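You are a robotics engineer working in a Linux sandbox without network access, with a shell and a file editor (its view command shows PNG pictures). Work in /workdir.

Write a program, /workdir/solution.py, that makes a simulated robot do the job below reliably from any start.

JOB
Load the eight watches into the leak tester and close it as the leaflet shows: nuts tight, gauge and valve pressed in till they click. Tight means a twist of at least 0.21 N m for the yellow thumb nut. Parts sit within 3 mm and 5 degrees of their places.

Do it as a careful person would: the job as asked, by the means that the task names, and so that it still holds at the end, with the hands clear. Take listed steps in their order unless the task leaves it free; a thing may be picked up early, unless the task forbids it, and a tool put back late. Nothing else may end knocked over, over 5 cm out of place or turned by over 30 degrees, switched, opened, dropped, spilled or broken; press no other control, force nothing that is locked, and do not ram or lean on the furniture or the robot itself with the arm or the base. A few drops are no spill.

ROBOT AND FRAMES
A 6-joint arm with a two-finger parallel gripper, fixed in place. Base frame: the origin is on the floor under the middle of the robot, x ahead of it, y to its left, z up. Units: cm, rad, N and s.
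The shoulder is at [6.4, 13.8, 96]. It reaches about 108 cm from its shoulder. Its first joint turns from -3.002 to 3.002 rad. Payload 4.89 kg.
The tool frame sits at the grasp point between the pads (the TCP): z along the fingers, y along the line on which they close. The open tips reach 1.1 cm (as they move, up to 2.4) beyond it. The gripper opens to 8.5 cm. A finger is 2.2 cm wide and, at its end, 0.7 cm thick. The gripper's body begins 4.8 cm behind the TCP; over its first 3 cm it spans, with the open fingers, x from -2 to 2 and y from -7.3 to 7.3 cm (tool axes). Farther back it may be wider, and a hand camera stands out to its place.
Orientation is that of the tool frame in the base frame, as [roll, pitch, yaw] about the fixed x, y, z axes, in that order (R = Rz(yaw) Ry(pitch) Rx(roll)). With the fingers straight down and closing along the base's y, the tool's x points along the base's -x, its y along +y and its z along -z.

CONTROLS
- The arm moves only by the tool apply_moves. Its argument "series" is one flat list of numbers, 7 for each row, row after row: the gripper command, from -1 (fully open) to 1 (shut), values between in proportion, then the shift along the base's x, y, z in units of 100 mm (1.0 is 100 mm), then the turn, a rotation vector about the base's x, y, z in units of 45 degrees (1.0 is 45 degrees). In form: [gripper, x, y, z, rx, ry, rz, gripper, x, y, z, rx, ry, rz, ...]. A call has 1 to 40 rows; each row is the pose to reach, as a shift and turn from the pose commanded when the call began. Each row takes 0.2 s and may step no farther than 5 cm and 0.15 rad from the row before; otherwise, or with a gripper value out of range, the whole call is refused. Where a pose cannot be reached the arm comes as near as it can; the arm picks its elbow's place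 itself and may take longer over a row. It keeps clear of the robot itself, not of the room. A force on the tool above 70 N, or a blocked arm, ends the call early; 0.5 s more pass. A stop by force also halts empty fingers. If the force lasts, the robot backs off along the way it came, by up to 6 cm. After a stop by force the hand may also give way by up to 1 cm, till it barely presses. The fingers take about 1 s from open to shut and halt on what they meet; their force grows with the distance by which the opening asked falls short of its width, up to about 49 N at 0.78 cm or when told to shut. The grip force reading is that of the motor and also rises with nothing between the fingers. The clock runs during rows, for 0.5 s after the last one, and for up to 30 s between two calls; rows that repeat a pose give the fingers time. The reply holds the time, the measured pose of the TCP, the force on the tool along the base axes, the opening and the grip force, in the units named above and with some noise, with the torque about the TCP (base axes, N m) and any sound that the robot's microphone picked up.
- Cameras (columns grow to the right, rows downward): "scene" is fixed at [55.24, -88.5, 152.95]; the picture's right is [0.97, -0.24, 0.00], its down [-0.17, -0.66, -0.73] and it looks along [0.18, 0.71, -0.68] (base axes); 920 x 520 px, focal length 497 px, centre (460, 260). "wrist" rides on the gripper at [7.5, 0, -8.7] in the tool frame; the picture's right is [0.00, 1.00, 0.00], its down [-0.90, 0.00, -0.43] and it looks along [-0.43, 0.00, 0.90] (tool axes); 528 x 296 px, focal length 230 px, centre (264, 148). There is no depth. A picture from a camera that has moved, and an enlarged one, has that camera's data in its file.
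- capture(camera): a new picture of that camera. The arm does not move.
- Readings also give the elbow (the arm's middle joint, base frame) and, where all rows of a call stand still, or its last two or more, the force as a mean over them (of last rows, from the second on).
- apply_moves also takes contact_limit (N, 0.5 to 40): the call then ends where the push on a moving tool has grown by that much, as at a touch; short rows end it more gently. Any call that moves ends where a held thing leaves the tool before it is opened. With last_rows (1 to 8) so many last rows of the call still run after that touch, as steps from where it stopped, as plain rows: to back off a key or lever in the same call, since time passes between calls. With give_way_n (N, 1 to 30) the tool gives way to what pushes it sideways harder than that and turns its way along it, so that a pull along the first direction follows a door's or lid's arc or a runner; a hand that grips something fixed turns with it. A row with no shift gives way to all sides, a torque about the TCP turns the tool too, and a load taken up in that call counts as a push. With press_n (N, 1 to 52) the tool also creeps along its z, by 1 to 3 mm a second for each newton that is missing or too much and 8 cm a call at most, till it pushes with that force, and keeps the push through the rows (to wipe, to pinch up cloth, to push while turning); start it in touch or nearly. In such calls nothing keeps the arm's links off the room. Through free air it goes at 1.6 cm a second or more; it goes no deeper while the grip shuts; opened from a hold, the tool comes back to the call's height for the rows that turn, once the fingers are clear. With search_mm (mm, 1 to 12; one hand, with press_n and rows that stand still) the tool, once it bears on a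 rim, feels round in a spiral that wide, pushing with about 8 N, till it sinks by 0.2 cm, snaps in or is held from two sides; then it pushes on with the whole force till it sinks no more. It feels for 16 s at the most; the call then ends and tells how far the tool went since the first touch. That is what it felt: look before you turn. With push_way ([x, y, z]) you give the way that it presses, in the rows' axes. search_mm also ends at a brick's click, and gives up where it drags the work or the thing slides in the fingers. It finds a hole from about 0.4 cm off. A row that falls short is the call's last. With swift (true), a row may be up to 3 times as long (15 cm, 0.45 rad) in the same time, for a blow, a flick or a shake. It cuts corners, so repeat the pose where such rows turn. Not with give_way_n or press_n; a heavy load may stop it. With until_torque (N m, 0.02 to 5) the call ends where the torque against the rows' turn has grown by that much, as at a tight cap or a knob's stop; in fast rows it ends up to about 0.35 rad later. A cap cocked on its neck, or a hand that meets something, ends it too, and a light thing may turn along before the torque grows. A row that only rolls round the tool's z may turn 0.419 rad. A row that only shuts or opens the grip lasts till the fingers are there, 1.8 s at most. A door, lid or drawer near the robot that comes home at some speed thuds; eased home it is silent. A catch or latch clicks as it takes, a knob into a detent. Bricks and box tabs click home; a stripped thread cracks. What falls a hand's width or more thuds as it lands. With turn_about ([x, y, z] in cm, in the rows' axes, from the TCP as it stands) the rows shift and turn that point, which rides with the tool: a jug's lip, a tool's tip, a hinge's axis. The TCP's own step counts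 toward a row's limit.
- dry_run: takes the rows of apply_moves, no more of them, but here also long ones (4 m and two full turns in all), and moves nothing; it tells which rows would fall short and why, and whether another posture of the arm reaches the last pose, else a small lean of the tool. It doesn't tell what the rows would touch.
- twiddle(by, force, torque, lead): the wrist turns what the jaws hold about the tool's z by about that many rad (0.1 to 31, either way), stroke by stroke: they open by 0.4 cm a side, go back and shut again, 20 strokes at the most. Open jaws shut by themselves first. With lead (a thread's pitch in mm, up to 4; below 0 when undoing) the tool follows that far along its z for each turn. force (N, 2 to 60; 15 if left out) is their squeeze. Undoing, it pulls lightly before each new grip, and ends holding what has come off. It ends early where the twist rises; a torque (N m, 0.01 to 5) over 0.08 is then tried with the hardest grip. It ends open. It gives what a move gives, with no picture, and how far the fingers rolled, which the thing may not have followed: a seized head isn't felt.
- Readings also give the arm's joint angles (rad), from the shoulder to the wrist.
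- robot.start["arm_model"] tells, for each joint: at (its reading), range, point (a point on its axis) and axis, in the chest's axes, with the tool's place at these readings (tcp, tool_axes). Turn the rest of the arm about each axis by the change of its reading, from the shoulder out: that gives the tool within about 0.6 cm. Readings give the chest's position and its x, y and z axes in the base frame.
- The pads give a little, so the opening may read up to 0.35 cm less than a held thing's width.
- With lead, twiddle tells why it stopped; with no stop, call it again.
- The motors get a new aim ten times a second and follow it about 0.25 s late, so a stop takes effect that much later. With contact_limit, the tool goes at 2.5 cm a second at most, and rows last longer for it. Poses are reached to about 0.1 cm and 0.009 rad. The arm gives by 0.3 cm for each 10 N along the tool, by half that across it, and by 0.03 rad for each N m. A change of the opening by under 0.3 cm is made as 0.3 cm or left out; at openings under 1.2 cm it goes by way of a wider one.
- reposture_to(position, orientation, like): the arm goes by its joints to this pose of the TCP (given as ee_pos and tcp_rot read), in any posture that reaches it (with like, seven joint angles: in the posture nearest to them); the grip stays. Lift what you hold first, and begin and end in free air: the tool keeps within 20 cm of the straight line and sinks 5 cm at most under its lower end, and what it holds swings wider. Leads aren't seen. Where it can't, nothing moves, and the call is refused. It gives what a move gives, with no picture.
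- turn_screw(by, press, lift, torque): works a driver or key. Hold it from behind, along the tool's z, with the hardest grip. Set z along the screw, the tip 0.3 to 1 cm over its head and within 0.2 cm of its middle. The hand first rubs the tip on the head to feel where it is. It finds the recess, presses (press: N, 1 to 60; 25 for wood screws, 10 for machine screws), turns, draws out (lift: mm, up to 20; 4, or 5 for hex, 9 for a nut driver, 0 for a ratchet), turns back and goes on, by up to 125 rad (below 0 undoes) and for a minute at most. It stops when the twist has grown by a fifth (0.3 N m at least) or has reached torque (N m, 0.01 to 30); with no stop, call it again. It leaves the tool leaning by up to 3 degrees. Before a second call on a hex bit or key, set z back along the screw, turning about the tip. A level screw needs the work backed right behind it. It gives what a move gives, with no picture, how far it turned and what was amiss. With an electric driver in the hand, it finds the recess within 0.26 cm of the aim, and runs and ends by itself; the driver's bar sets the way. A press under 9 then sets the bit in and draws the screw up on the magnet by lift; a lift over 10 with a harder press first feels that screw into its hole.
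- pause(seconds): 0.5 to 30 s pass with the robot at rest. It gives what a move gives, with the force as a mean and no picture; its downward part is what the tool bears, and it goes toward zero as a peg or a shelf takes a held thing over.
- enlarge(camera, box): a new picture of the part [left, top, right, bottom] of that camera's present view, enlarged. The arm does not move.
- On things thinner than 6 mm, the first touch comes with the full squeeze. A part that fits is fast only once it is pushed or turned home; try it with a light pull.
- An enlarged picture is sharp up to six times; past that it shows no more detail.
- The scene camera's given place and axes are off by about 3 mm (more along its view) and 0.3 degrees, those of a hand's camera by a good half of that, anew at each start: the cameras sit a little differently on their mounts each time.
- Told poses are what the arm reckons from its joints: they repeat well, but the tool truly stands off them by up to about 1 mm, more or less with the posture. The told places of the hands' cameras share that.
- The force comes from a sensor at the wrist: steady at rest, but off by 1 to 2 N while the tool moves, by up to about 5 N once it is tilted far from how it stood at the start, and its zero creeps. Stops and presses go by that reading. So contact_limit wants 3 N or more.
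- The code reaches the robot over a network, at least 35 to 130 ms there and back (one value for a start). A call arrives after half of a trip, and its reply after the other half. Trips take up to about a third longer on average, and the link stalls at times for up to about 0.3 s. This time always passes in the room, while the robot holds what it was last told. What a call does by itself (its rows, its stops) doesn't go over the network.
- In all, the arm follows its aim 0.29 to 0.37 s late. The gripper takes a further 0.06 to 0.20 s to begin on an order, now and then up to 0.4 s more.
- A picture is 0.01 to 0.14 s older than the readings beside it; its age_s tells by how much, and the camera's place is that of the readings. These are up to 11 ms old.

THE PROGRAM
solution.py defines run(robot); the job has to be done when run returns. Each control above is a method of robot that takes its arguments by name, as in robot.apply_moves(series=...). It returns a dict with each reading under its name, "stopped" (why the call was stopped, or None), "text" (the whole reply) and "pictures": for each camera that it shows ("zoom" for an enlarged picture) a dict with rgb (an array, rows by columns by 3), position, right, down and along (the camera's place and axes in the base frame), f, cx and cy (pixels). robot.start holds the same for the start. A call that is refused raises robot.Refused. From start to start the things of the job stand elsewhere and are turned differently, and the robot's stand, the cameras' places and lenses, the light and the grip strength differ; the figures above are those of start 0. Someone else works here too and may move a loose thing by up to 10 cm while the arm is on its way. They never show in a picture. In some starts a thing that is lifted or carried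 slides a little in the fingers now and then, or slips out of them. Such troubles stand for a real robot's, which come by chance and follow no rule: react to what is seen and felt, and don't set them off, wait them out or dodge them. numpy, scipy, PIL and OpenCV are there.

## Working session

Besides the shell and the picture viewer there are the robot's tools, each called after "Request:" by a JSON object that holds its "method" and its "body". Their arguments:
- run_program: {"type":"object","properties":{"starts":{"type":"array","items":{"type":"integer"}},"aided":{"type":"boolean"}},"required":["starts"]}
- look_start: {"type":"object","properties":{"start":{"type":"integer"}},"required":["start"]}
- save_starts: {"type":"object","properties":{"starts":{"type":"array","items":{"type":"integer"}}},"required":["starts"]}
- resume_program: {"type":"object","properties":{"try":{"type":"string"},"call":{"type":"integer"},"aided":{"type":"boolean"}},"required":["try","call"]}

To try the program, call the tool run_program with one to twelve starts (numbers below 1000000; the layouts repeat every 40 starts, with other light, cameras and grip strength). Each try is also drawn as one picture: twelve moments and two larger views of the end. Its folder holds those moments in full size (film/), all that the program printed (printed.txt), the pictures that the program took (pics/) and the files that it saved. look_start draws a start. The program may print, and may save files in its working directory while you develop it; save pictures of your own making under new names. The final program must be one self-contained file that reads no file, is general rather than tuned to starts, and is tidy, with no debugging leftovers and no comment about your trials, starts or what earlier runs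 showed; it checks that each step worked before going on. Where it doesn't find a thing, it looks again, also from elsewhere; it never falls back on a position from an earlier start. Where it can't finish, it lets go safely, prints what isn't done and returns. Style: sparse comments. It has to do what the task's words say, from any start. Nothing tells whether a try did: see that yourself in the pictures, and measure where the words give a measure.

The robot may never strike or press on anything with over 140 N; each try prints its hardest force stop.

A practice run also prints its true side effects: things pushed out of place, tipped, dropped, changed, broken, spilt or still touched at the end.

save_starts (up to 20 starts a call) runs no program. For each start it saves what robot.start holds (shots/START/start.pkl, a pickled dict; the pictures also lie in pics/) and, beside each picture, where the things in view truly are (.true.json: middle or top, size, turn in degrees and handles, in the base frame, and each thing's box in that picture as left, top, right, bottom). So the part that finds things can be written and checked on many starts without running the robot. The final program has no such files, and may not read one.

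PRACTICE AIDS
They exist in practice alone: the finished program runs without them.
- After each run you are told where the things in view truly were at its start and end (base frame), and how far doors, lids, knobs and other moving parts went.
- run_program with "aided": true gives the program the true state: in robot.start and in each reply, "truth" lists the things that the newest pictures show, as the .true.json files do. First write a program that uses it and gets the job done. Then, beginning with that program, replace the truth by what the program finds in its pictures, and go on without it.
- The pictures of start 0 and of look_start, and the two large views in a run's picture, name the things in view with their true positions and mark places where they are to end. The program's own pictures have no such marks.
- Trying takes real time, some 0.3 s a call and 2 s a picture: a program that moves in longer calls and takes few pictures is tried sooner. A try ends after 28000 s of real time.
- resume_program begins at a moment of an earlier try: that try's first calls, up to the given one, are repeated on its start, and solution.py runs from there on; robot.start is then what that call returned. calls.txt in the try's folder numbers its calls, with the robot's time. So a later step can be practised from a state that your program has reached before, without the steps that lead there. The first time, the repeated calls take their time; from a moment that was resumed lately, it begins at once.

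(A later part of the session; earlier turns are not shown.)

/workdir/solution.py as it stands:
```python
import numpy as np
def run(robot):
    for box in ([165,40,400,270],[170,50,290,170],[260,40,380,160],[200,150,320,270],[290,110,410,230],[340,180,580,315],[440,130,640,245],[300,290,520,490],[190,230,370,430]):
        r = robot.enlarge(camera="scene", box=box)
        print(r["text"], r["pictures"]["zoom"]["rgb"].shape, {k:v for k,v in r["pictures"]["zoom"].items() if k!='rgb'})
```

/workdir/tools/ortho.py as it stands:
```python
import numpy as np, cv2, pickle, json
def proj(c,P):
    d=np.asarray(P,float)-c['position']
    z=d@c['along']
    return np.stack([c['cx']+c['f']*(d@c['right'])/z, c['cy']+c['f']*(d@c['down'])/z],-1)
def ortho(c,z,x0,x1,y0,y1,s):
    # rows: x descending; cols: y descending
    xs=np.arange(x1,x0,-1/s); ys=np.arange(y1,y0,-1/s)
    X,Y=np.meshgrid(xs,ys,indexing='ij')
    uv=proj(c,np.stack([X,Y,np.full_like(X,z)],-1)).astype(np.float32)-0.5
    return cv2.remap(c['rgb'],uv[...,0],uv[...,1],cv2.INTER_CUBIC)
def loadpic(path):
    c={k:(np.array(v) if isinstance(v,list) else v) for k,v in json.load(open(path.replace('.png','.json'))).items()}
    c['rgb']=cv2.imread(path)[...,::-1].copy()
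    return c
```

View /workdir/tmp/lay0.png

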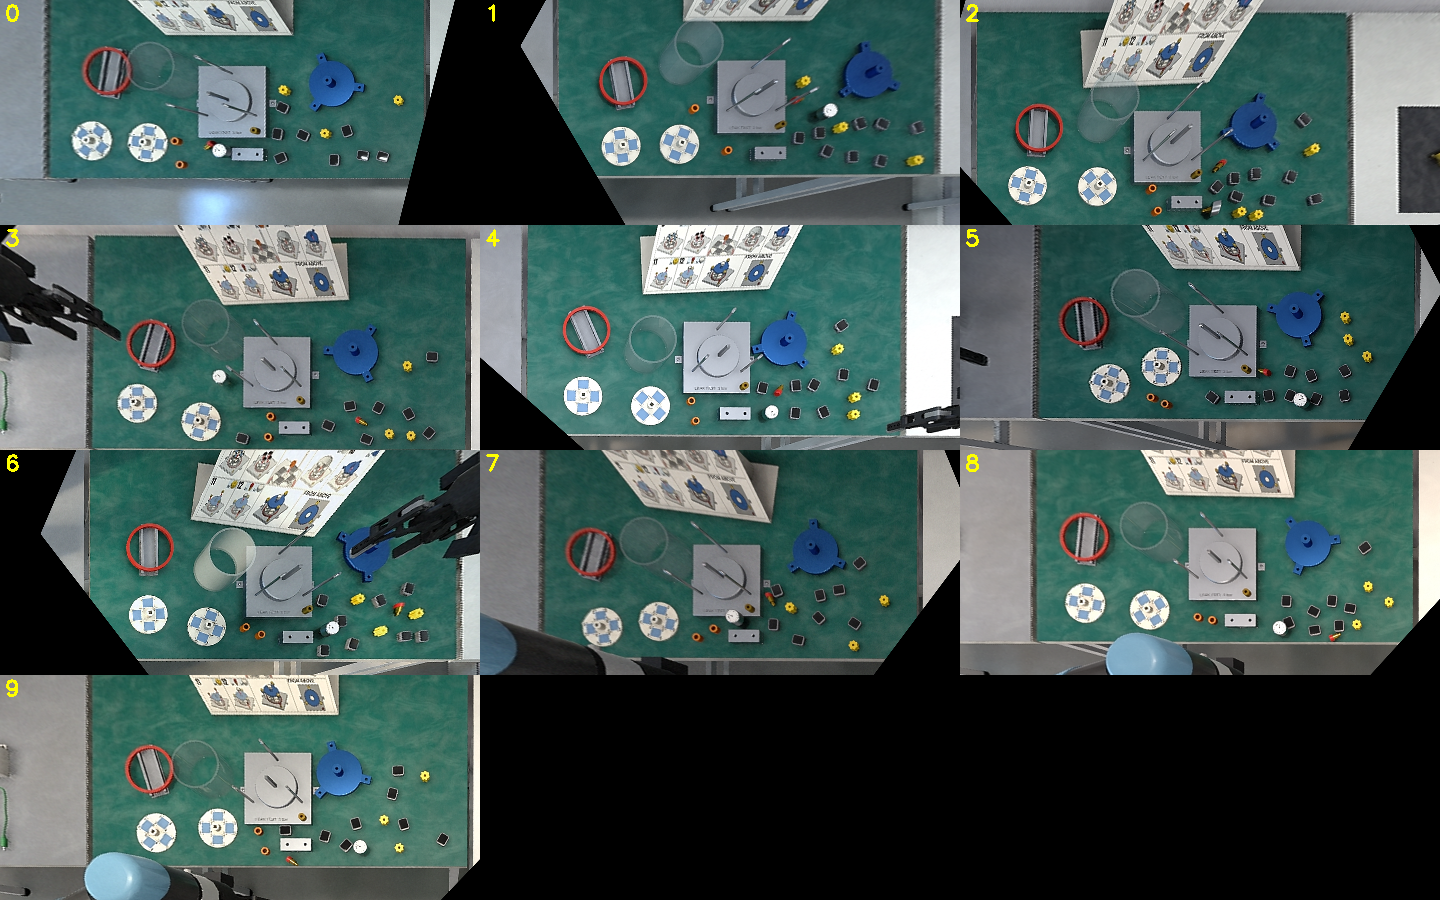

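View /workdir/tmp/lay1.png

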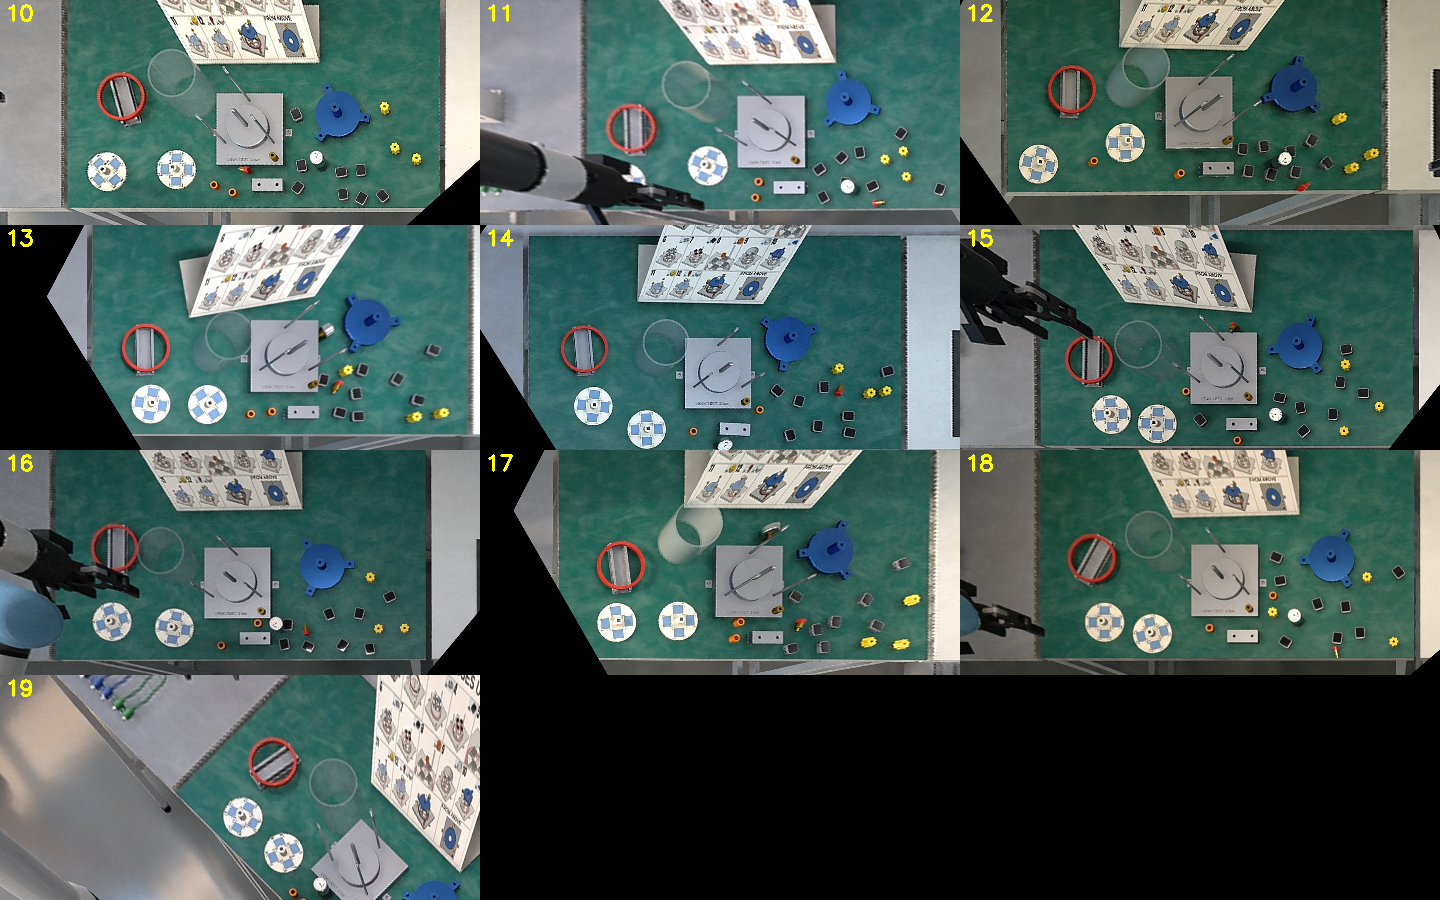

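```bash
cd /workdir; python3 - <<'EOF'
import json,numpy as np
for s in range(20):
    t=json.load(open(f'shots/{s}/pics/000_scene.true.json'))['things']
    r=lambda n:[round(float(np.hypot(x['centre'][0]-6,x['centre'][1])),0) for x in t if n in x['name']]
    print(s,'ring',r('ring'),'barrel',r('barrel'),'lid',r('lid'),'disc',r('disc'),'watch',min(r('watch')),max(r('watch')),'nut',r('nut'),'tilts',set(x['tilt'] for x in t), set(tuple(x['size']) for x in t)-set(tuple(x['size']) for x in json.load(open(f'shots/0/pics/000_scene.true.json'))['things']))
EOF
cat > tools/lib0.py <<'EOF'
import numpy as np, pickle
from scipy.spatial.transform import Rotation as Rot
def down(yaw=0.0, lean=0.0, roll=0.0):
    return (Rot.from_euler('z',yaw)*Rot.from_euler('x',roll)*Rot.from_euler('y',-lean)).as_matrix()@np.diag([-1.,1,-1])
class A:
    def __init__(s,robot):
        s.r=robot; s.last=robot.start; s.g=-1; s.n=0
    @property
    def p(s): return np.array(s.last['ee_pos'])
    @property
    def R(s): return Rot.from_euler('xyz',s.last['tcp_rot']).as_matrix()
    def go(s,p,R=None,g=None,step=4.5,hold=1,**k):
        if g is not None: s.g=g
        d=np.array(p)-s.p
        w=np.zeros(3) if R is None else Rot.from_matrix(R@s.R.T).as_rotvec()
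        n=int(max(1,np.ceil(np.linalg.norm(d)/step),np.ceil(np.linalg.norm(w)/0.14)))
        rows=[[s.g,*(d*i/n/10),*(w*i/n/(np.pi/4))] for i in list(range(1,n+1))+[n]*hold]
        s.last=s.r.apply_moves(series=[float(x) for r in rows for x in r],**k)
        print('go',np.round(p,2),s.last['ee_pos'],s.last['tcp_rot'],s.last['stopped'],s.last['force'],s.last['grip_width'],list(s.last['pictures']))
        return s.last
    def view(s,P,dist,R):
        P=np.array(P,float)
        cam=P-dist*(R@np.array([-0.43,0,0.903]))
        return s.go(cam-R@np.array([7.5,0,-8.7]),R)
    def zoom(s,k,u=264,v=148):
        return s.r.enlarge(camera='wrist',box=[u-264/k,v-148/k,u+264/k,v+148/k])
EOF
cat tools/lib0.py > solution.py; cat >> solution.py <<'EOF'
def run(robot):
    a=A(robot)
    r=a.go([70,-15,100],down(0))
    print(r['text']); print([k for k in r])
    r=robot.capture(camera='wrist'); print(r['text'], [k for k in r])
    r=a.zoom(2); print(r['text'], [k for k in r])
    r=robot.dry_run(series=[-1,4,0,-2,0,0,0]); print(r)
    a.go([70,-15,100],g=1,hold=6)
    robot.capture(camera='wrist')
    a.zoom(3,264,200)
EOF
```

```text
0 ring [97.0] barrel [90.0] lid [94.0] disc [81.0, 72.0] watch 64.0 81.0 nut [99.0] tilts {0} set()
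1 ring [90.0] barrel [93.0] lid [103.0] disc [71.0, 66.0] watch 73.0 98.0 nut [82.0] tilts {0} set()
2 ring [86.0] barrel [80.0] lid [78.0] disc [74.0, 60.0] watch 52.0 85.0 nut [47.0] tilts {0} set()
3 ring [78.0] barrel [77.0] lid [84.0] disc [62.0, 49.0] watch 44.0 100.0 nut [77.0] tilts {0} set()
4 ring [88.0] barrel [75.0] lid [81.0] disc [70.0, 57.0] watch 60.0 93.0 nut [71.0] tilts {0} set()
5 ring [87.0] barrel [86.0] lid [92.0] disc [66.0, 68.0] watch 58.0 85.0 nut [99.0] tilts {0} set()
6 ring [85.0] barrel [75.0] lid [93.0] disc [64.0, 56.0] watch 59.0 93.0 nut [88.0] tilts {0} set()
7 ring [87.0] barrel [79.0] lid [90.0] disc [65.0, 59.0] watch 60.0 92.0 nut [88.0] tilts {0} set()
8 ring [89.0] barrel [84.0] lid [90.0] disc [70.0, 61.0] watch 66.0 101.0 nut [80.0] tilts {0} set()
9 ring [84.0] barrel [80.0] lid [89.0] disc [65.0, 62.0] watch 65.0 100.0 nut [81.0] tilts {0} set()
10 ring [87.0] barrel [83.0] lid [85.0] disc [69.0, 60.0] watch 56.0 79.0 nut [85.0] tilts {0} set()
11 ring [74.0] barrel [81.0] lid [94.0] disc [60.0, 59.0] watch 63.0 96.0 nut [86.0] tilts {0} set()
12 ring [91.0] barrel [87.0] lid [89.0] disc [77.0, 69.0] watch 59.0 78.0 nut [86.0] tilts {0} set()
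13 ring [77.0] barrel [73.0] lid [94.0] disc [60.0, 55.0] watch 64.0 99.0 nut [79.0] tilts {0} set()
14 ring [84.0] barrel [74.0] lid [80.0] disc [66.0, 51.0] watch 52.0 89.0 nut [79.0] tilts {0} set()
15 ring [74.0] barrel [69.0] lid [81.0] disc [56.0, 48.0] watch 48.0 90.0 nut [69.0] tilts {0} set()
16 ring [90.0] barrel [80.0] lid [83.0] disc [70.0, 58.0] watch 53.0 85.0 nut [86.0] tilts {0} set()
17 ring [80.0] barrel [84.0] lid [90.0] disc [64.0, 58.0] watch 56.0 101.0 nut [94.0] tilts {0} set()
18 ring [83.0] barrel [81.0] lid [90.0] disc [63.0, 54.0] watch 60.0 102.0 nut [85.0] tilts {0} set()
19 ring [85.0] barrel [79.0] lid [79.0] disc [67.0, 58.0] watch 54.0 74.0 nut [72.0] tilts {0} set()
```

Request:
{"method": "run_program", "body": {"starts": [1]}}

```text
start 1: the program ran to its end; ended at 6 s after 7 calls; force stops 0; side effects: none; picture: runs/005_start1/film.png
truly, at the start (base frame, cm): red sealing ring middle [91.2, 28.4, 75.5], turned 10.0 degrees; clear pressure barrel middle [98.4, 8.4, 77.5], turned -96.0 degrees; blue pressure lid middle [94.8, -52.0, 75.7], turned -83.0 degrees; carousel disc middle [70.6, 28.4, 74.8], turned 8.0 degrees; orange spacer middle [82.6, 4.5, 74.6], turned -83.0 degrees; sealed grey watch middle [72.7, -29.8, 74.5], turned -94.0 degrees; sealed grey watch middle [68.3, -39.1, 74.5], turned -115.0 degrees; sealed grey watch middle [65.0, -56.8, 74.5], turned 76.0 degrees; sealed grey watch middle [66.5, -47.5, 74.5], turned 91.0 degrees; carousel disc middle [71.2, 9.0, 74.8], turned 158.0 degrees; orange spacer middle [68.8, -6.4, 74.6], turned 84.0 degrees; sealed grey watch middle [77.2, -57.1, 74.5], turned 155.0 degrees; sealed grey watch middle [74.4, -36.6, 74.5], turned -88.0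 degrees; sealed grey watch middle [75.9, -68.8, 74.5], turned -70.0 degrees; sealed grey watch middle [77.4, -49.9, 74.5], turned -71.0 degrees; yellow thumb nut middle [75.8, -42.9, 74.9], turned -61.0 degrees
truly, at the end (base frame, cm): red sealing ring middle [91.2, 28.4, 75.5], turned 10.0 degrees; clear pressure barrel middle [98.4, 8.4, 77.5], turned -96.0 degrees; blue pressure lid middle [94.8, -52.0, 75.7], turned -83.0 degrees; carousel disc middle [70.6, 28.4, 74.8], turned 8.0 degrees; orange spacer middle [82.6, 4.5, 74.6], turned -83.0 degrees; sealed grey watch middle [72.7, -29.8, 74.5], turned -94.0 degrees; sealed grey watch middle [68.3, -39.1, 74.5], turned -115.0 degrees; sealed grey watch middle [65.0, -56.8, 74.5], turned 76.0 degrees; sealed grey watch middle [66.5, -47.5, 74.5], turned 91.0 degrees; carousel disc middle [71.2, 9.0, 74.8], turned 158.0 degrees; orange spacer middle [68.8, -6.4, 74.6], turned 84.0 degrees; sealed grey watch middle [77.2, -57.1, 74.5], turned 155.0 degrees; sealed grey watch middle [74.4, -36.6, 74.5], turned -88.0 degrees; sealed grey watch middle [75.9, -68.8, 74.5], turned -70.0 degrees; sealed grey watch middle [77.4, -49.9, 74.5], turned -71.0 degrees; yellow thumb nut middle [75.8, -42.9, 74.9], turned -61.0 degrees
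go [ 70 -15 100] [69.99, -14.9, 100.02] [3.142, 0.0, -3.141] None [-0.1, -0.3, -0.4] 8.51 []
time: 3.4
ee_pos: [69.99, -14.9, 100.02]
tcp_rot: [3.142, 0.0, -3.141]
force: [-0.1, -0.3, -0.4]
moment: [0.04, -0.02, 0.01]
grip_width: 8.51
grasp_force: 0.1
joint angles: [-0.435, 0.403, 0.0, 1.449, 1.852, 1.571, -0.435]
elbow: [21.41, -6.41, 135.1]
joints allow a turn about the tool's z of: [3.491, -2.618]
chest position: [0.01, 0.01, 96.01]
chest axes: [[1.0, 0.0001, 0.0], [-0.0001, 1.0, 0.0], [0.0, 0.0, 1.0]]
['stopped', 'text', 'time', 'ee_pos', 'tcp_rot', 'force', 'moment', 'grip_width', 'grasp_force', 'joint angles', 'elbow', "joints allow a turn about the tool's z of", 'chest position', 'chest axes', 'pictures']
taken ['stopped', 'text', 'taken', 'pictures']
2.00 times; it has an f, cx and cy of its own ['stopped', 'text', '2.00 times; it has an f, cx and cy of its own', 'pictures']
{'stopped': None, 'text': 'would fall short: row 1 (row 1: joint 3 at its end (1 is at the shoulder); short by 15.5 cm and 0.0 rad; no clear posture reaches the last pose from here)', 'would fall short': 'row 1 (row 1: joint 3 at its end (1 is at the shoulder); short by 15.5 cm and 0.0 rad; no clear posture reaches the last pose from here)', 'pictures': {}}
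go [ 70 -15 100] [69.98, -15.07, 100.02] [3.142, 0.0, -3.141] None [0.2, 0.3, -0.3] 0.0 []
```

```bash
cd /workdir; ls runs/005_start1/pics; cat runs/005_start1/calls.txt; cat > tools/mont.py <<'EOF'
import sys,cv2,numpy as np
def mont(out,ims,cols):
    h=max(i.shape[0] for i in ims); w=max(i.shape[1] for i in ims)
    ims=[cv2.copyMakeBorder(i,0,h-i.shape[0],0,w-i.shape[1],0) for i in ims]
    while len(ims)%cols: ims.append(ims[0]*0)
    cv2.imwrite(out,np.vstack([np.hstack(ims[i:i+cols]) for i in range(0,len(ims),cols)]))
if __name__=='__main__':
    ims=[]
    for f in sys.argv[3:]:
        i=cv2.imread(f); cv2.putText(i,f.split('/')[-1][:-4],(3,14),0,0.45,(0,255,255),1); ims.append(i)
    mont(sys.argv[1],ims,int(sys.argv[2]))
EOF
python3 tools/mont.py tmp/m.png 2 runs/005_start1/pics/00[1-9]*.png; cat runs/005_start1/pics/00[1-4]*.json
```

```text
000_scene.json
000_scene.png
000_wrist.json
000_wrist.png
002_wrist.json
002_wrist.png
003_zoom.json
003_zoom.png
007_wrist.json
007_wrist.png
008_zoom.json
008_zoom.png
1 3.4 s apply_moves
2 3.5 s capture
3 3.6 s enlarge
4 3.6 s dry_run
5 5.7 s apply_moves
6 5.8 s capture
7 5.9 s enlarge
{"position": [62.49, -14.98, 108.69], "right": [0.0003, 1.0, -0.0004], "down": [0.9029, -0.0, 0.4299], "along": [0.4299, -0.0004, -0.9029], "f": 230.0, "cx": 264.0, "cy": 148.0, "age_s": 0.019}{"position": [62.49, -14.99, 108.69], "right": [0.0002, 1.0, -0.0004], "down": [0.9028, -0.0001, 0.43], "along": [0.43, -0.0003, -0.9028], "f": 459.9, "cx": 264.0, "cy": 148.0, "age_s": 0.032}
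```

View /workdir/tmp/m.png

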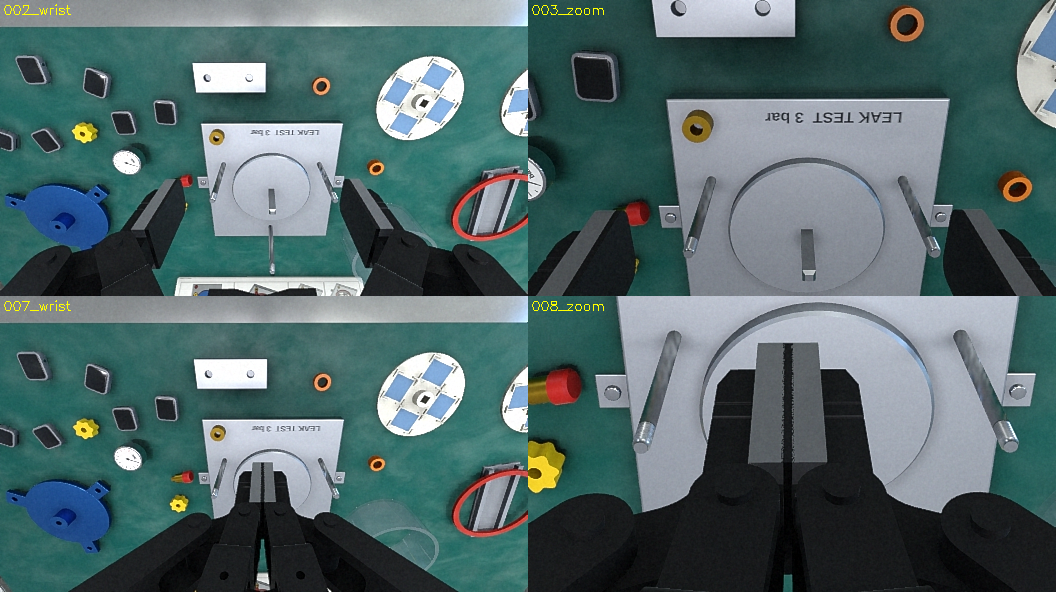

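```bash
cd /workdir; python3 - <<'EOF'
import sys; sys.path.insert(0,'tools')
from ortho import *
d=pickle.load(open('shots/2/start.pkl','rb'))
im=ortho(d['pictures']['scene'],74.5,35,105,-75,60,8)
for x in range(40,105,10):
    cv2.putText(im,str(x),(0,int((105-x)*8)),0,0.4,(255,255,0),1)
    for y in range(-70,60,10):
        cv2.circle(im,(int((60-y)*8),int((105-x)*8)),1,(255,255,0),-1)
for y in range(-70,60,10): cv2.putText(im,str(y),(int((60-y)*8),12),0,0.4,(255,255,0),1)
cv2.imwrite('tmp/m.png',im[...,::-1])
for t in json.load(open('shots/2/pics/000_scene.true.json'))['things']: print(t['name'],t['centre'],t['yaw'])
EOF
```

```text
red sealing ring [76.9, 48.9, 75.5] -4.0
clear pressure barrel [81.0, 28.2, 77.5] 169.0
blue pressure lid [80.1, -23.0, 75.7] -104.0
carousel disc [58.9, 52.2, 74.8] 164.0
orange spacer [57.5, 11.2, 74.6] -33.0
sealed grey watch [58.1, -10.6, 74.5] -132.0
sealed grey watch [55.0, -17.1, 74.5] -22.0
sealed grey watch [53.7, -27.9, 74.5] -12.0
sealed grey watch [80.6, -39.8, 74.5] 136.0
carousel disc [58.6, 28.8, 74.8] -140.0
orange spacer [50.1, 9.4, 74.6] 110.0
sealed grey watch [61.0, -16.4, 74.5] 89.0
sealed grey watch [54.1, -43.5, 74.5] -166.0
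sealed grey watch [62.5, -23.5, 74.5] -89.0
sealed grey watch [61.6, -35.2, 74.5] -111.0
yellow thumb nut [49.4, -17.5, 74.9] 3.0
```

View /workdir/tmp/m.png

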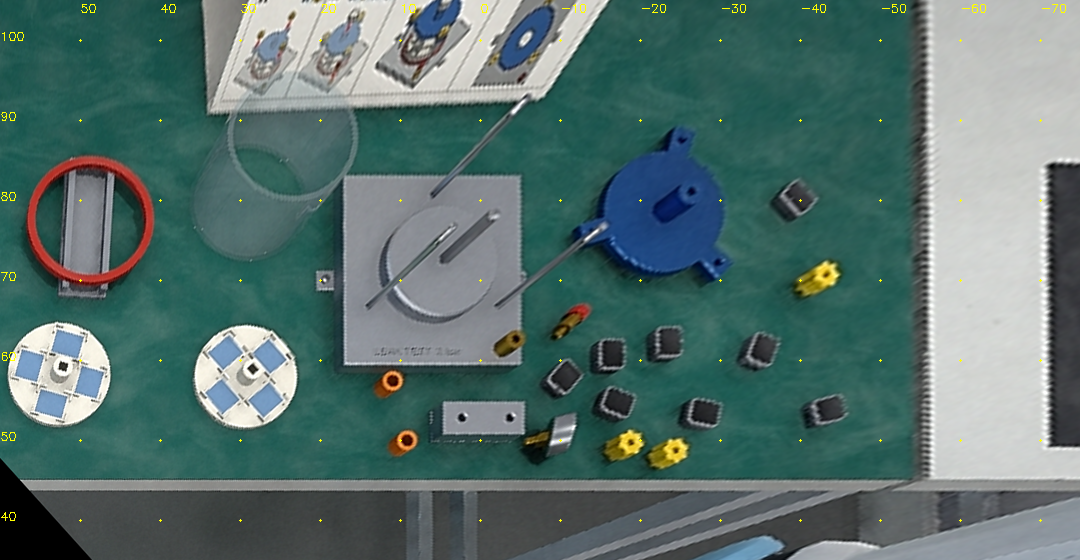

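```bash
cd /workdir; cat tools/lib0.py > solution.py; cat >> solution.py <<'EOF'
def run(robot):
    a=A(robot)
    out={}
    def shots(name,P,dist,k,views):
        for i,(yaw,lean) in enumerate(views):
            a.view(P,dist,down(yaw,lean))
            out[name,i]=dict(a.zoom(k)['pictures']['zoom'],p=a.p,R=a.R)
    a.go([50,-20,100],down(0))
    V=[(0,-0.44),(0,0.4),(1.2,0.3),(-1.5,0.3)]
    shots('gauge',[48.5,-7.5,75.5],24,5,V)
    shots('valve',[64,-10.5,74.7],26,6,[(0,-0.44),(0.3,0.3),(1.2,0.3),(-1.2,0.2)])
    shots('nut',[48.5,-17.5,75],24,6,[(0,-0.44),(0,0.4),(1.2,0.3)])
    shots('watch',[53.7,-27.9,74.7],24,6,[(0,-0.44),(0,0.5),(1.2,0.5),(-1.5,0.5)])
    shots('lid',[80.1,-23,75],30,1.7,[(0,-0.2),(0,0.4),(1.2,0.1)])
    shots('base',[70,7,77],36,1.6,[(0,-0.44),(0,0.2),(1.4,0.0),(-1.4,0.0)])
    shots('post',[70,7,79],28,3,[(0,-0.44),(0,0.3),(1.4,0.1)])
    shots('port',[61.5,-2,76],26,6,[(0,-0.44),(0,0.4)])
    shots('block',[52,0.5,75],26,3,[(0,-0.44),(0,0.4)])
    shots('spacer',[50.1,9.4,74.6],24,6,[(0,-0.44),(0,0.4)])
    shots('disc',[58.6,28.8,74.6],24,2,[(0,-0.44),(0,0.4),(1.4,0.1)])
    shots('hub',[58.6,28.8,74.6],24,5,[(0,-0.44),(0,0.4)])
    shots('barrel',[81,28.2,77.5],32,2,[(0,-0.1),(0.4,0.3)])
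    shots('ring',[76.9,48.9,75.5],30,2,[(0.5,-0.2),(0.5,0.4)])
    pickle.dump(out,open('survey.pkl','wb'))
EOF
```

```text
(no output)
```

Request:
{"method": "run_program", "body": {"starts": [2]}}

```text
start 2: the program ran to its end; ended at 115 s after 81 calls; force stops 0; side effects: none; picture: runs/006_start2/film.png
truly, at the start (base frame, cm): red sealing ring middle [76.9, 48.9, 75.5], turned -4.0 degrees; clear pressure barrel middle [81.0, 28.2, 77.5], turned 169.0 degrees; blue pressure lid middle [80.1, -23.0, 75.7], turned -104.0 degrees; carousel disc middle [58.9, 52.2, 74.8], turned 164.0 degrees; orange spacer middle [57.5, 11.2, 74.6], turned -33.0 degrees; sealed grey watch middle [58.1, -10.6, 74.5], turned -132.0 degrees; sealed grey watch middle [55.0, -17.1, 74.5], turned -22.0 degrees; sealed grey watch middle [53.7, -27.9, 74.5], turned -12.0 degrees; sealed grey watch middle [80.6, -39.8, 74.5], turned 136.0 degrees; carousel disc middle [58.6, 28.8, 74.8], turned -140.0 degrees; orange spacer middle [50.1, 9.4, 74.6], turned 110.0 degrees; sealed grey watch middle [61.0, -16.4, 74.5], turned 89.0 degrees; sealed grey watch middle [54.1, -43.5, 74.5], turned -166.0 degrees; sealed grey watch middle [62.5, -23.5, 74.5], turned -89.0 degrees; sealed grey watch middle [61.6, -35.2, 74.5], turned -111.0 degrees; yellow thumb nut middle [49.4, -17.5, 74.9], turned 3.0 degrees
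truly, at the end (base frame, cm): red sealing ring middle [76.9, 48.9, 75.5], turned -4.0 degrees; clear pressure barrel middle [81.0, 28.2, 77.5], turned 169.0 degrees; blue pressure lid middle [80.1, -23.0, 75.7], turned -104.0 degrees; carousel disc middle [58.9, 52.2, 74.8], turned 164.0 degrees; orange spacer middle [57.5, 11.2, 74.6], turned -33.0 degrees; sealed grey watch middle [58.1, -10.6, 74.5], turned -132.0 degrees; sealed grey watch middle [55.0, -17.1, 74.5], turned -22.0 degrees; sealed grey watch middle [53.7, -27.9, 74.5], turned -12.0 degrees; sealed grey watch middle [80.6, -39.8, 74.5], turned 136.0 degrees; carousel disc middle [58.6, 28.8, 74.8], turned -140.0 degrees; orange spacer middle [50.1, 9.4, 74.6], turned 110.0 degrees; sealed grey watch middle [61.0, -16.4, 74.5], turned 89.0 degrees; sealed grey watch middle [54.1, -43.5, 74.5], turned -166.0 degrees; sealed grey watch middle [62.5, -23.5, 74.5], turned -89.0 degrees; sealed grey watch middle [61.6, -35.2, 74.5], turned -111.0 degrees; yellow thumb nut middle [49.4, -17.5, 74.9], turned 3.0 degrees
1.642] None [-1.1, -0.6, 0.3] 8.52 []
go [ 78.46 -23.    94.1 ] [78.52, -23.01, 94.13] [3.136, -0.206, 3.14] None [1.7, -0.2, 0.0] 8.52 []
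go [ 67.96 -23.    89.84] [67.93, -23.04, 89.8] [-3.14, 0.402, 3.14] None [-1.4, -0.7, 1.6] 8.52 []
go [ 77.49 -29.72  92.76] [77.49, -29.64, 92.78] [-3.14, 0.103, -1.939] None [0.5, -0.7, 0.4] 8.52 []
go [ 72.92   7.   101.94] [72.9, 7.02, 101.88] [-3.14, -0.441, -3.14] None [2.7, -0.5, 0.0] 8.52 []
go [57.45  7.   98.75] [57.45, 6.95, 98.79] [3.138, 0.199, -3.14] None [-1.2, -0.2, 1.3] 8.52 []
go [ 68.64  -0.86 100.81] [68.65, -0.91, 100.79] [3.14, 0.001, -1.743] None [-0.4, -0.1, 1.1] 8.52 []
go [ 68.64  14.86 100.81] [68.69, 14.91, 100.82] [-3.136, -0.004, 1.742] None [0.1, -0.8, 0.3] 8.52 []
go [72.96  7.   95.94] [72.94, 6.99, 95.96] [3.134, -0.434, -3.142] None [2.1, -0.9, 0.5] 8.52 []
go [60.76  7.   93.5 ] [60.74, 7.0, 93.51] [-3.135, 0.295, 3.138] None [-1.3, -0.6, 1.3] 8.52 []
go [68.95  0.92 95.05] [68.92, 0.89, 95.01] [3.134, 0.107, -1.742] None [0.7, -0.5, 1.3] 8.52 []
go [64.47 -2.   90.94] [64.5, -2.03, 90.99] [-3.138, -0.447, -3.136] None [2.5, -0.3, 0.4] 8.52 []
go [52.36 -2.   88.18] [52.39, -1.91, 88.11] [3.138, 0.403, 3.142] None [-1.7, -0.5, 1.2] 8.52 []
go [54.97  0.5  89.94] [54.92, 0.52, 90.02] [-3.136, -0.441, 3.138] None [2.8, -0.5, 0.0] 8.52 []
go [42.86  0.5  87.18] [42.85, 0.46, 87.19] [3.14, 0.4, 3.14] None [-0.4, -0.2, 1.8] 8.52 []
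go [53.07  9.4  87.54] [53.0, 9.41, 87.5] [3.138, -0.44, -3.14] None [2.6, -0.8, -0.4] 8.52 []
go [42.45  9.4  85.45] [42.59, 9.4, 85.47] [3.141, 0.398, -3.142] None [-2.2, -0.5, 1.7] 8.52 []
go [61.57 28.8  87.54] [61.46, 28.82, 87.48] [-3.138, -0.44, 3.142] None [2.6, -0.9, -0.3] 8.52 []
go [50.95 28.8  85.45] [51.03, 28.76, 85.49] [3.138, 0.4, -3.141] None [-1.2, -0.4, 1.9] 8.52 []
go [57.9  24.76 87.23] [57.9, 24.76, 87.2] [-3.141, 0.101, -1.742] None [-0.2, -0.6, 0.6] 8.52 []
go [61.57 28.8  87.54] [61.58, 28.81, 87.61] [3.141, -0.442, 3.139] None [2.2, -1.0, 0.2] 8.52 []
go [50.95 28.8  85.45] [50.95, 28.79, 85.4] [-3.138, 0.401, -3.138] None [-1.5, -0.4, 1.7] 8.52 []
go [76.79 28.2  98.22] [76.75, 28.22, 98.27] [-3.141, -0.096, -3.138] None [0.2, -1.4, -0.3] 8.52 []
go [69.99 23.55 94.94] [69.99, 23.55, 94.94] [3.14, 0.299, -2.742] None [-1.3, 0.1, 1.3] 8.52 []
go [75.46 48.11 94.6 ] [75.3, 47.81, 94.52] [-3.136, -0.19, -2.648] None [1.3, -0.9, 0.2] 8.52 []
go [66.25 43.08 90.34] [66.28, 43.07, 90.34] [3.137, 0.398, -2.641] None [-0.4, 0.1, 2.0] 8.52 []
```

```bash
cd /workdir; cat > tools/sv.py <<'EOF'
import sys,pickle,cv2; sys.path.insert(0,'tools')
from mont import mont
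S=pickle.load(open('runs/006_start2/survey.pkl','rb'))
ims=[]
for k,c in S.items():
    if k[0] in sys.argv[3:]:
        i=c['rgb'][...,::-1].copy(); cv2.putText(i,str(k),(3,14),0,0.45,(0,255,255),1); ims.append(i)
mont(sys.argv[1],ims,int(sys.argv[2]))
EOF
python3 tools/sv.py tmp/m.png 3 gauge valve nut; python3 tools/sv.py tmp/m2.png 3 watch disc hub
```

```text
(no output)
```

View /workdir/tmp/m.png

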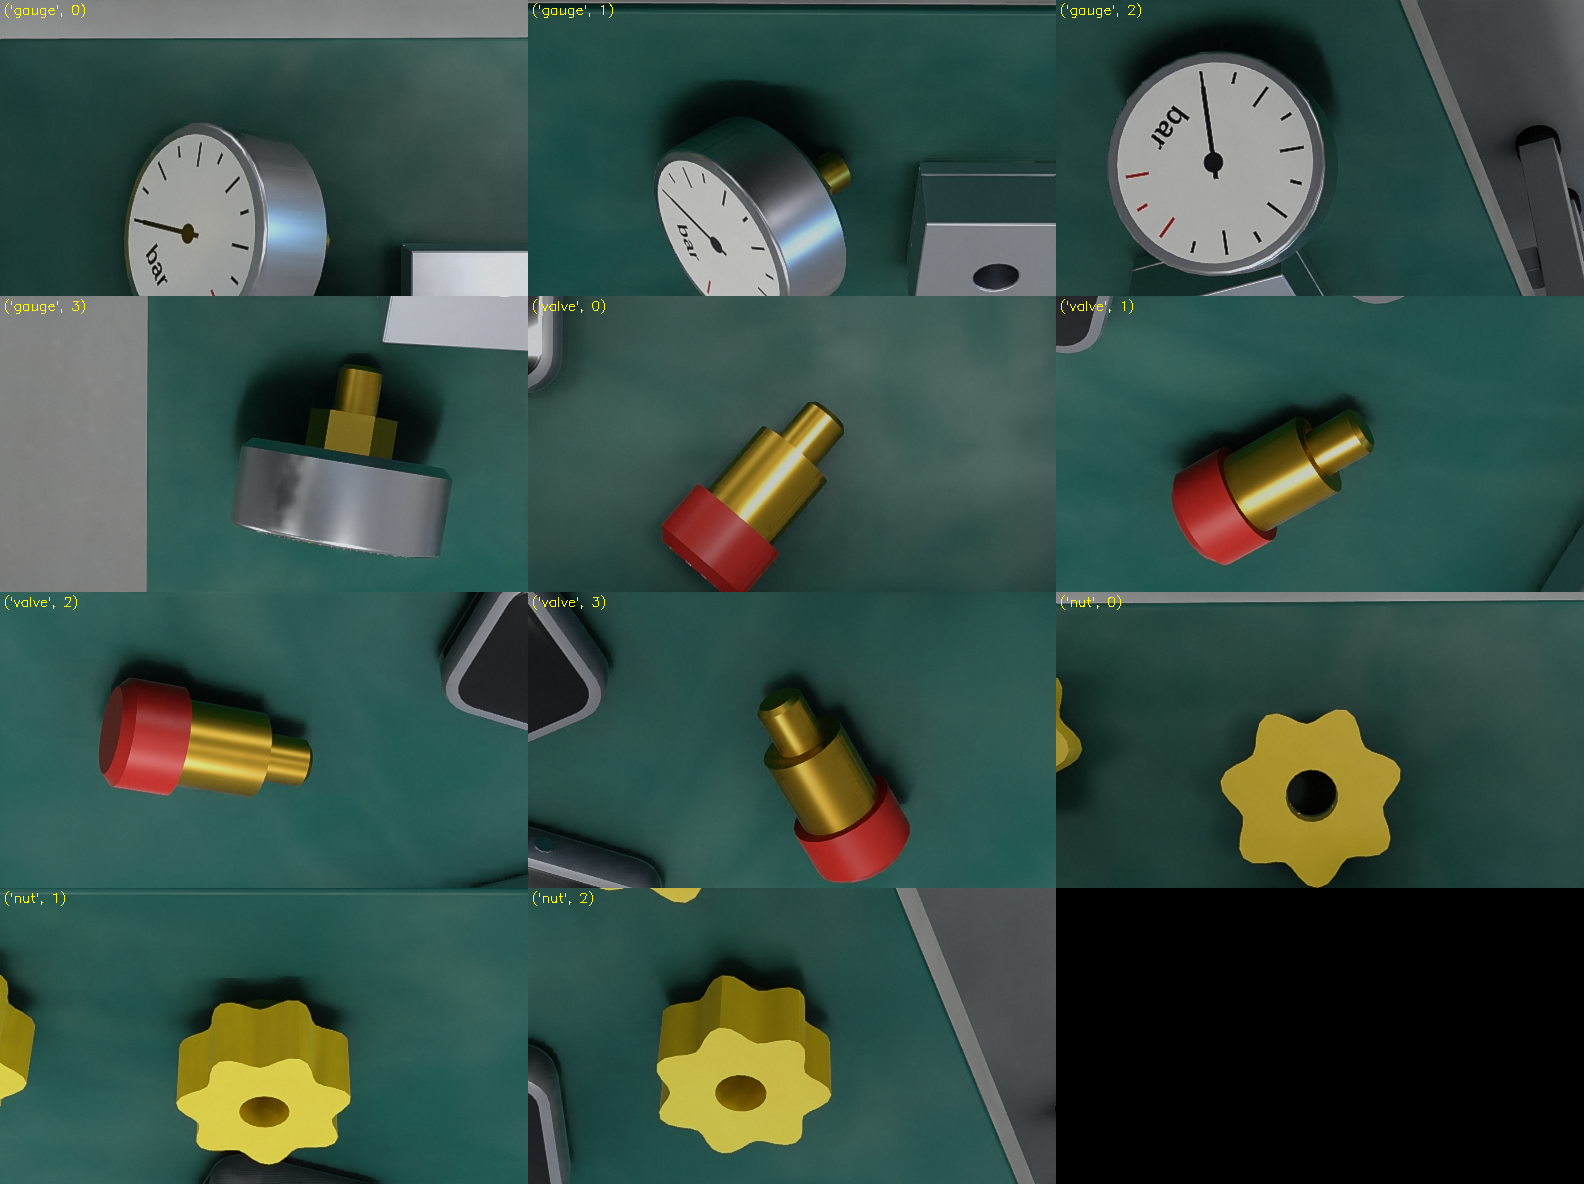

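View /workdir/tmp/m2.png

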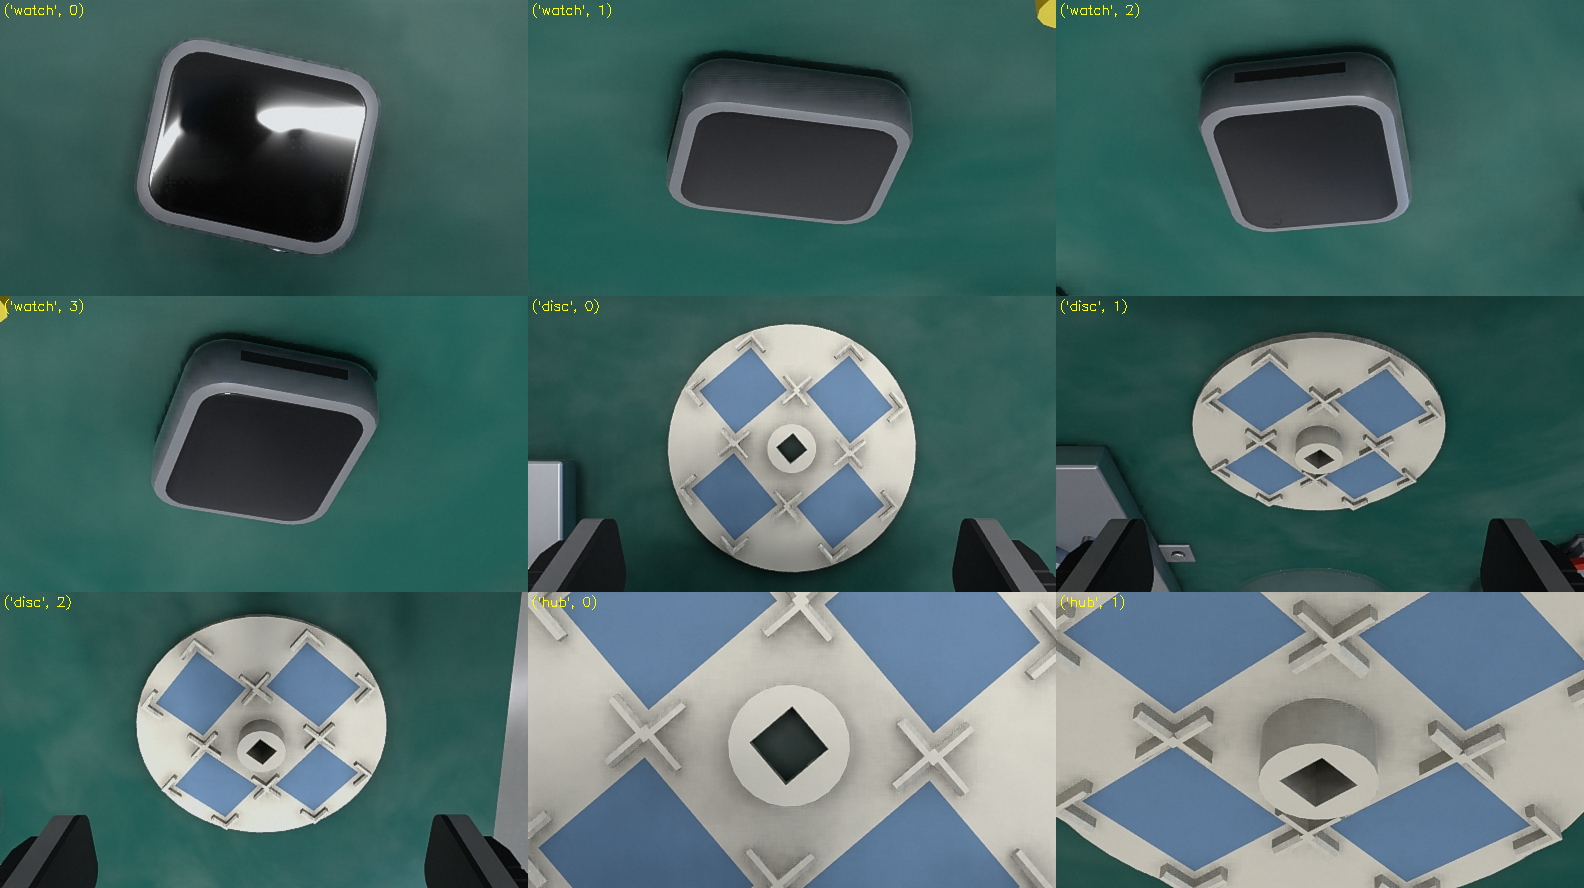

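```bash
cd /workdir; python3 tools/sv.py tmp/m.png 3 base post port ; python3 tools/sv.py tmp/m2.png 3 lid barrel ring block
```

```text
(no output)
```

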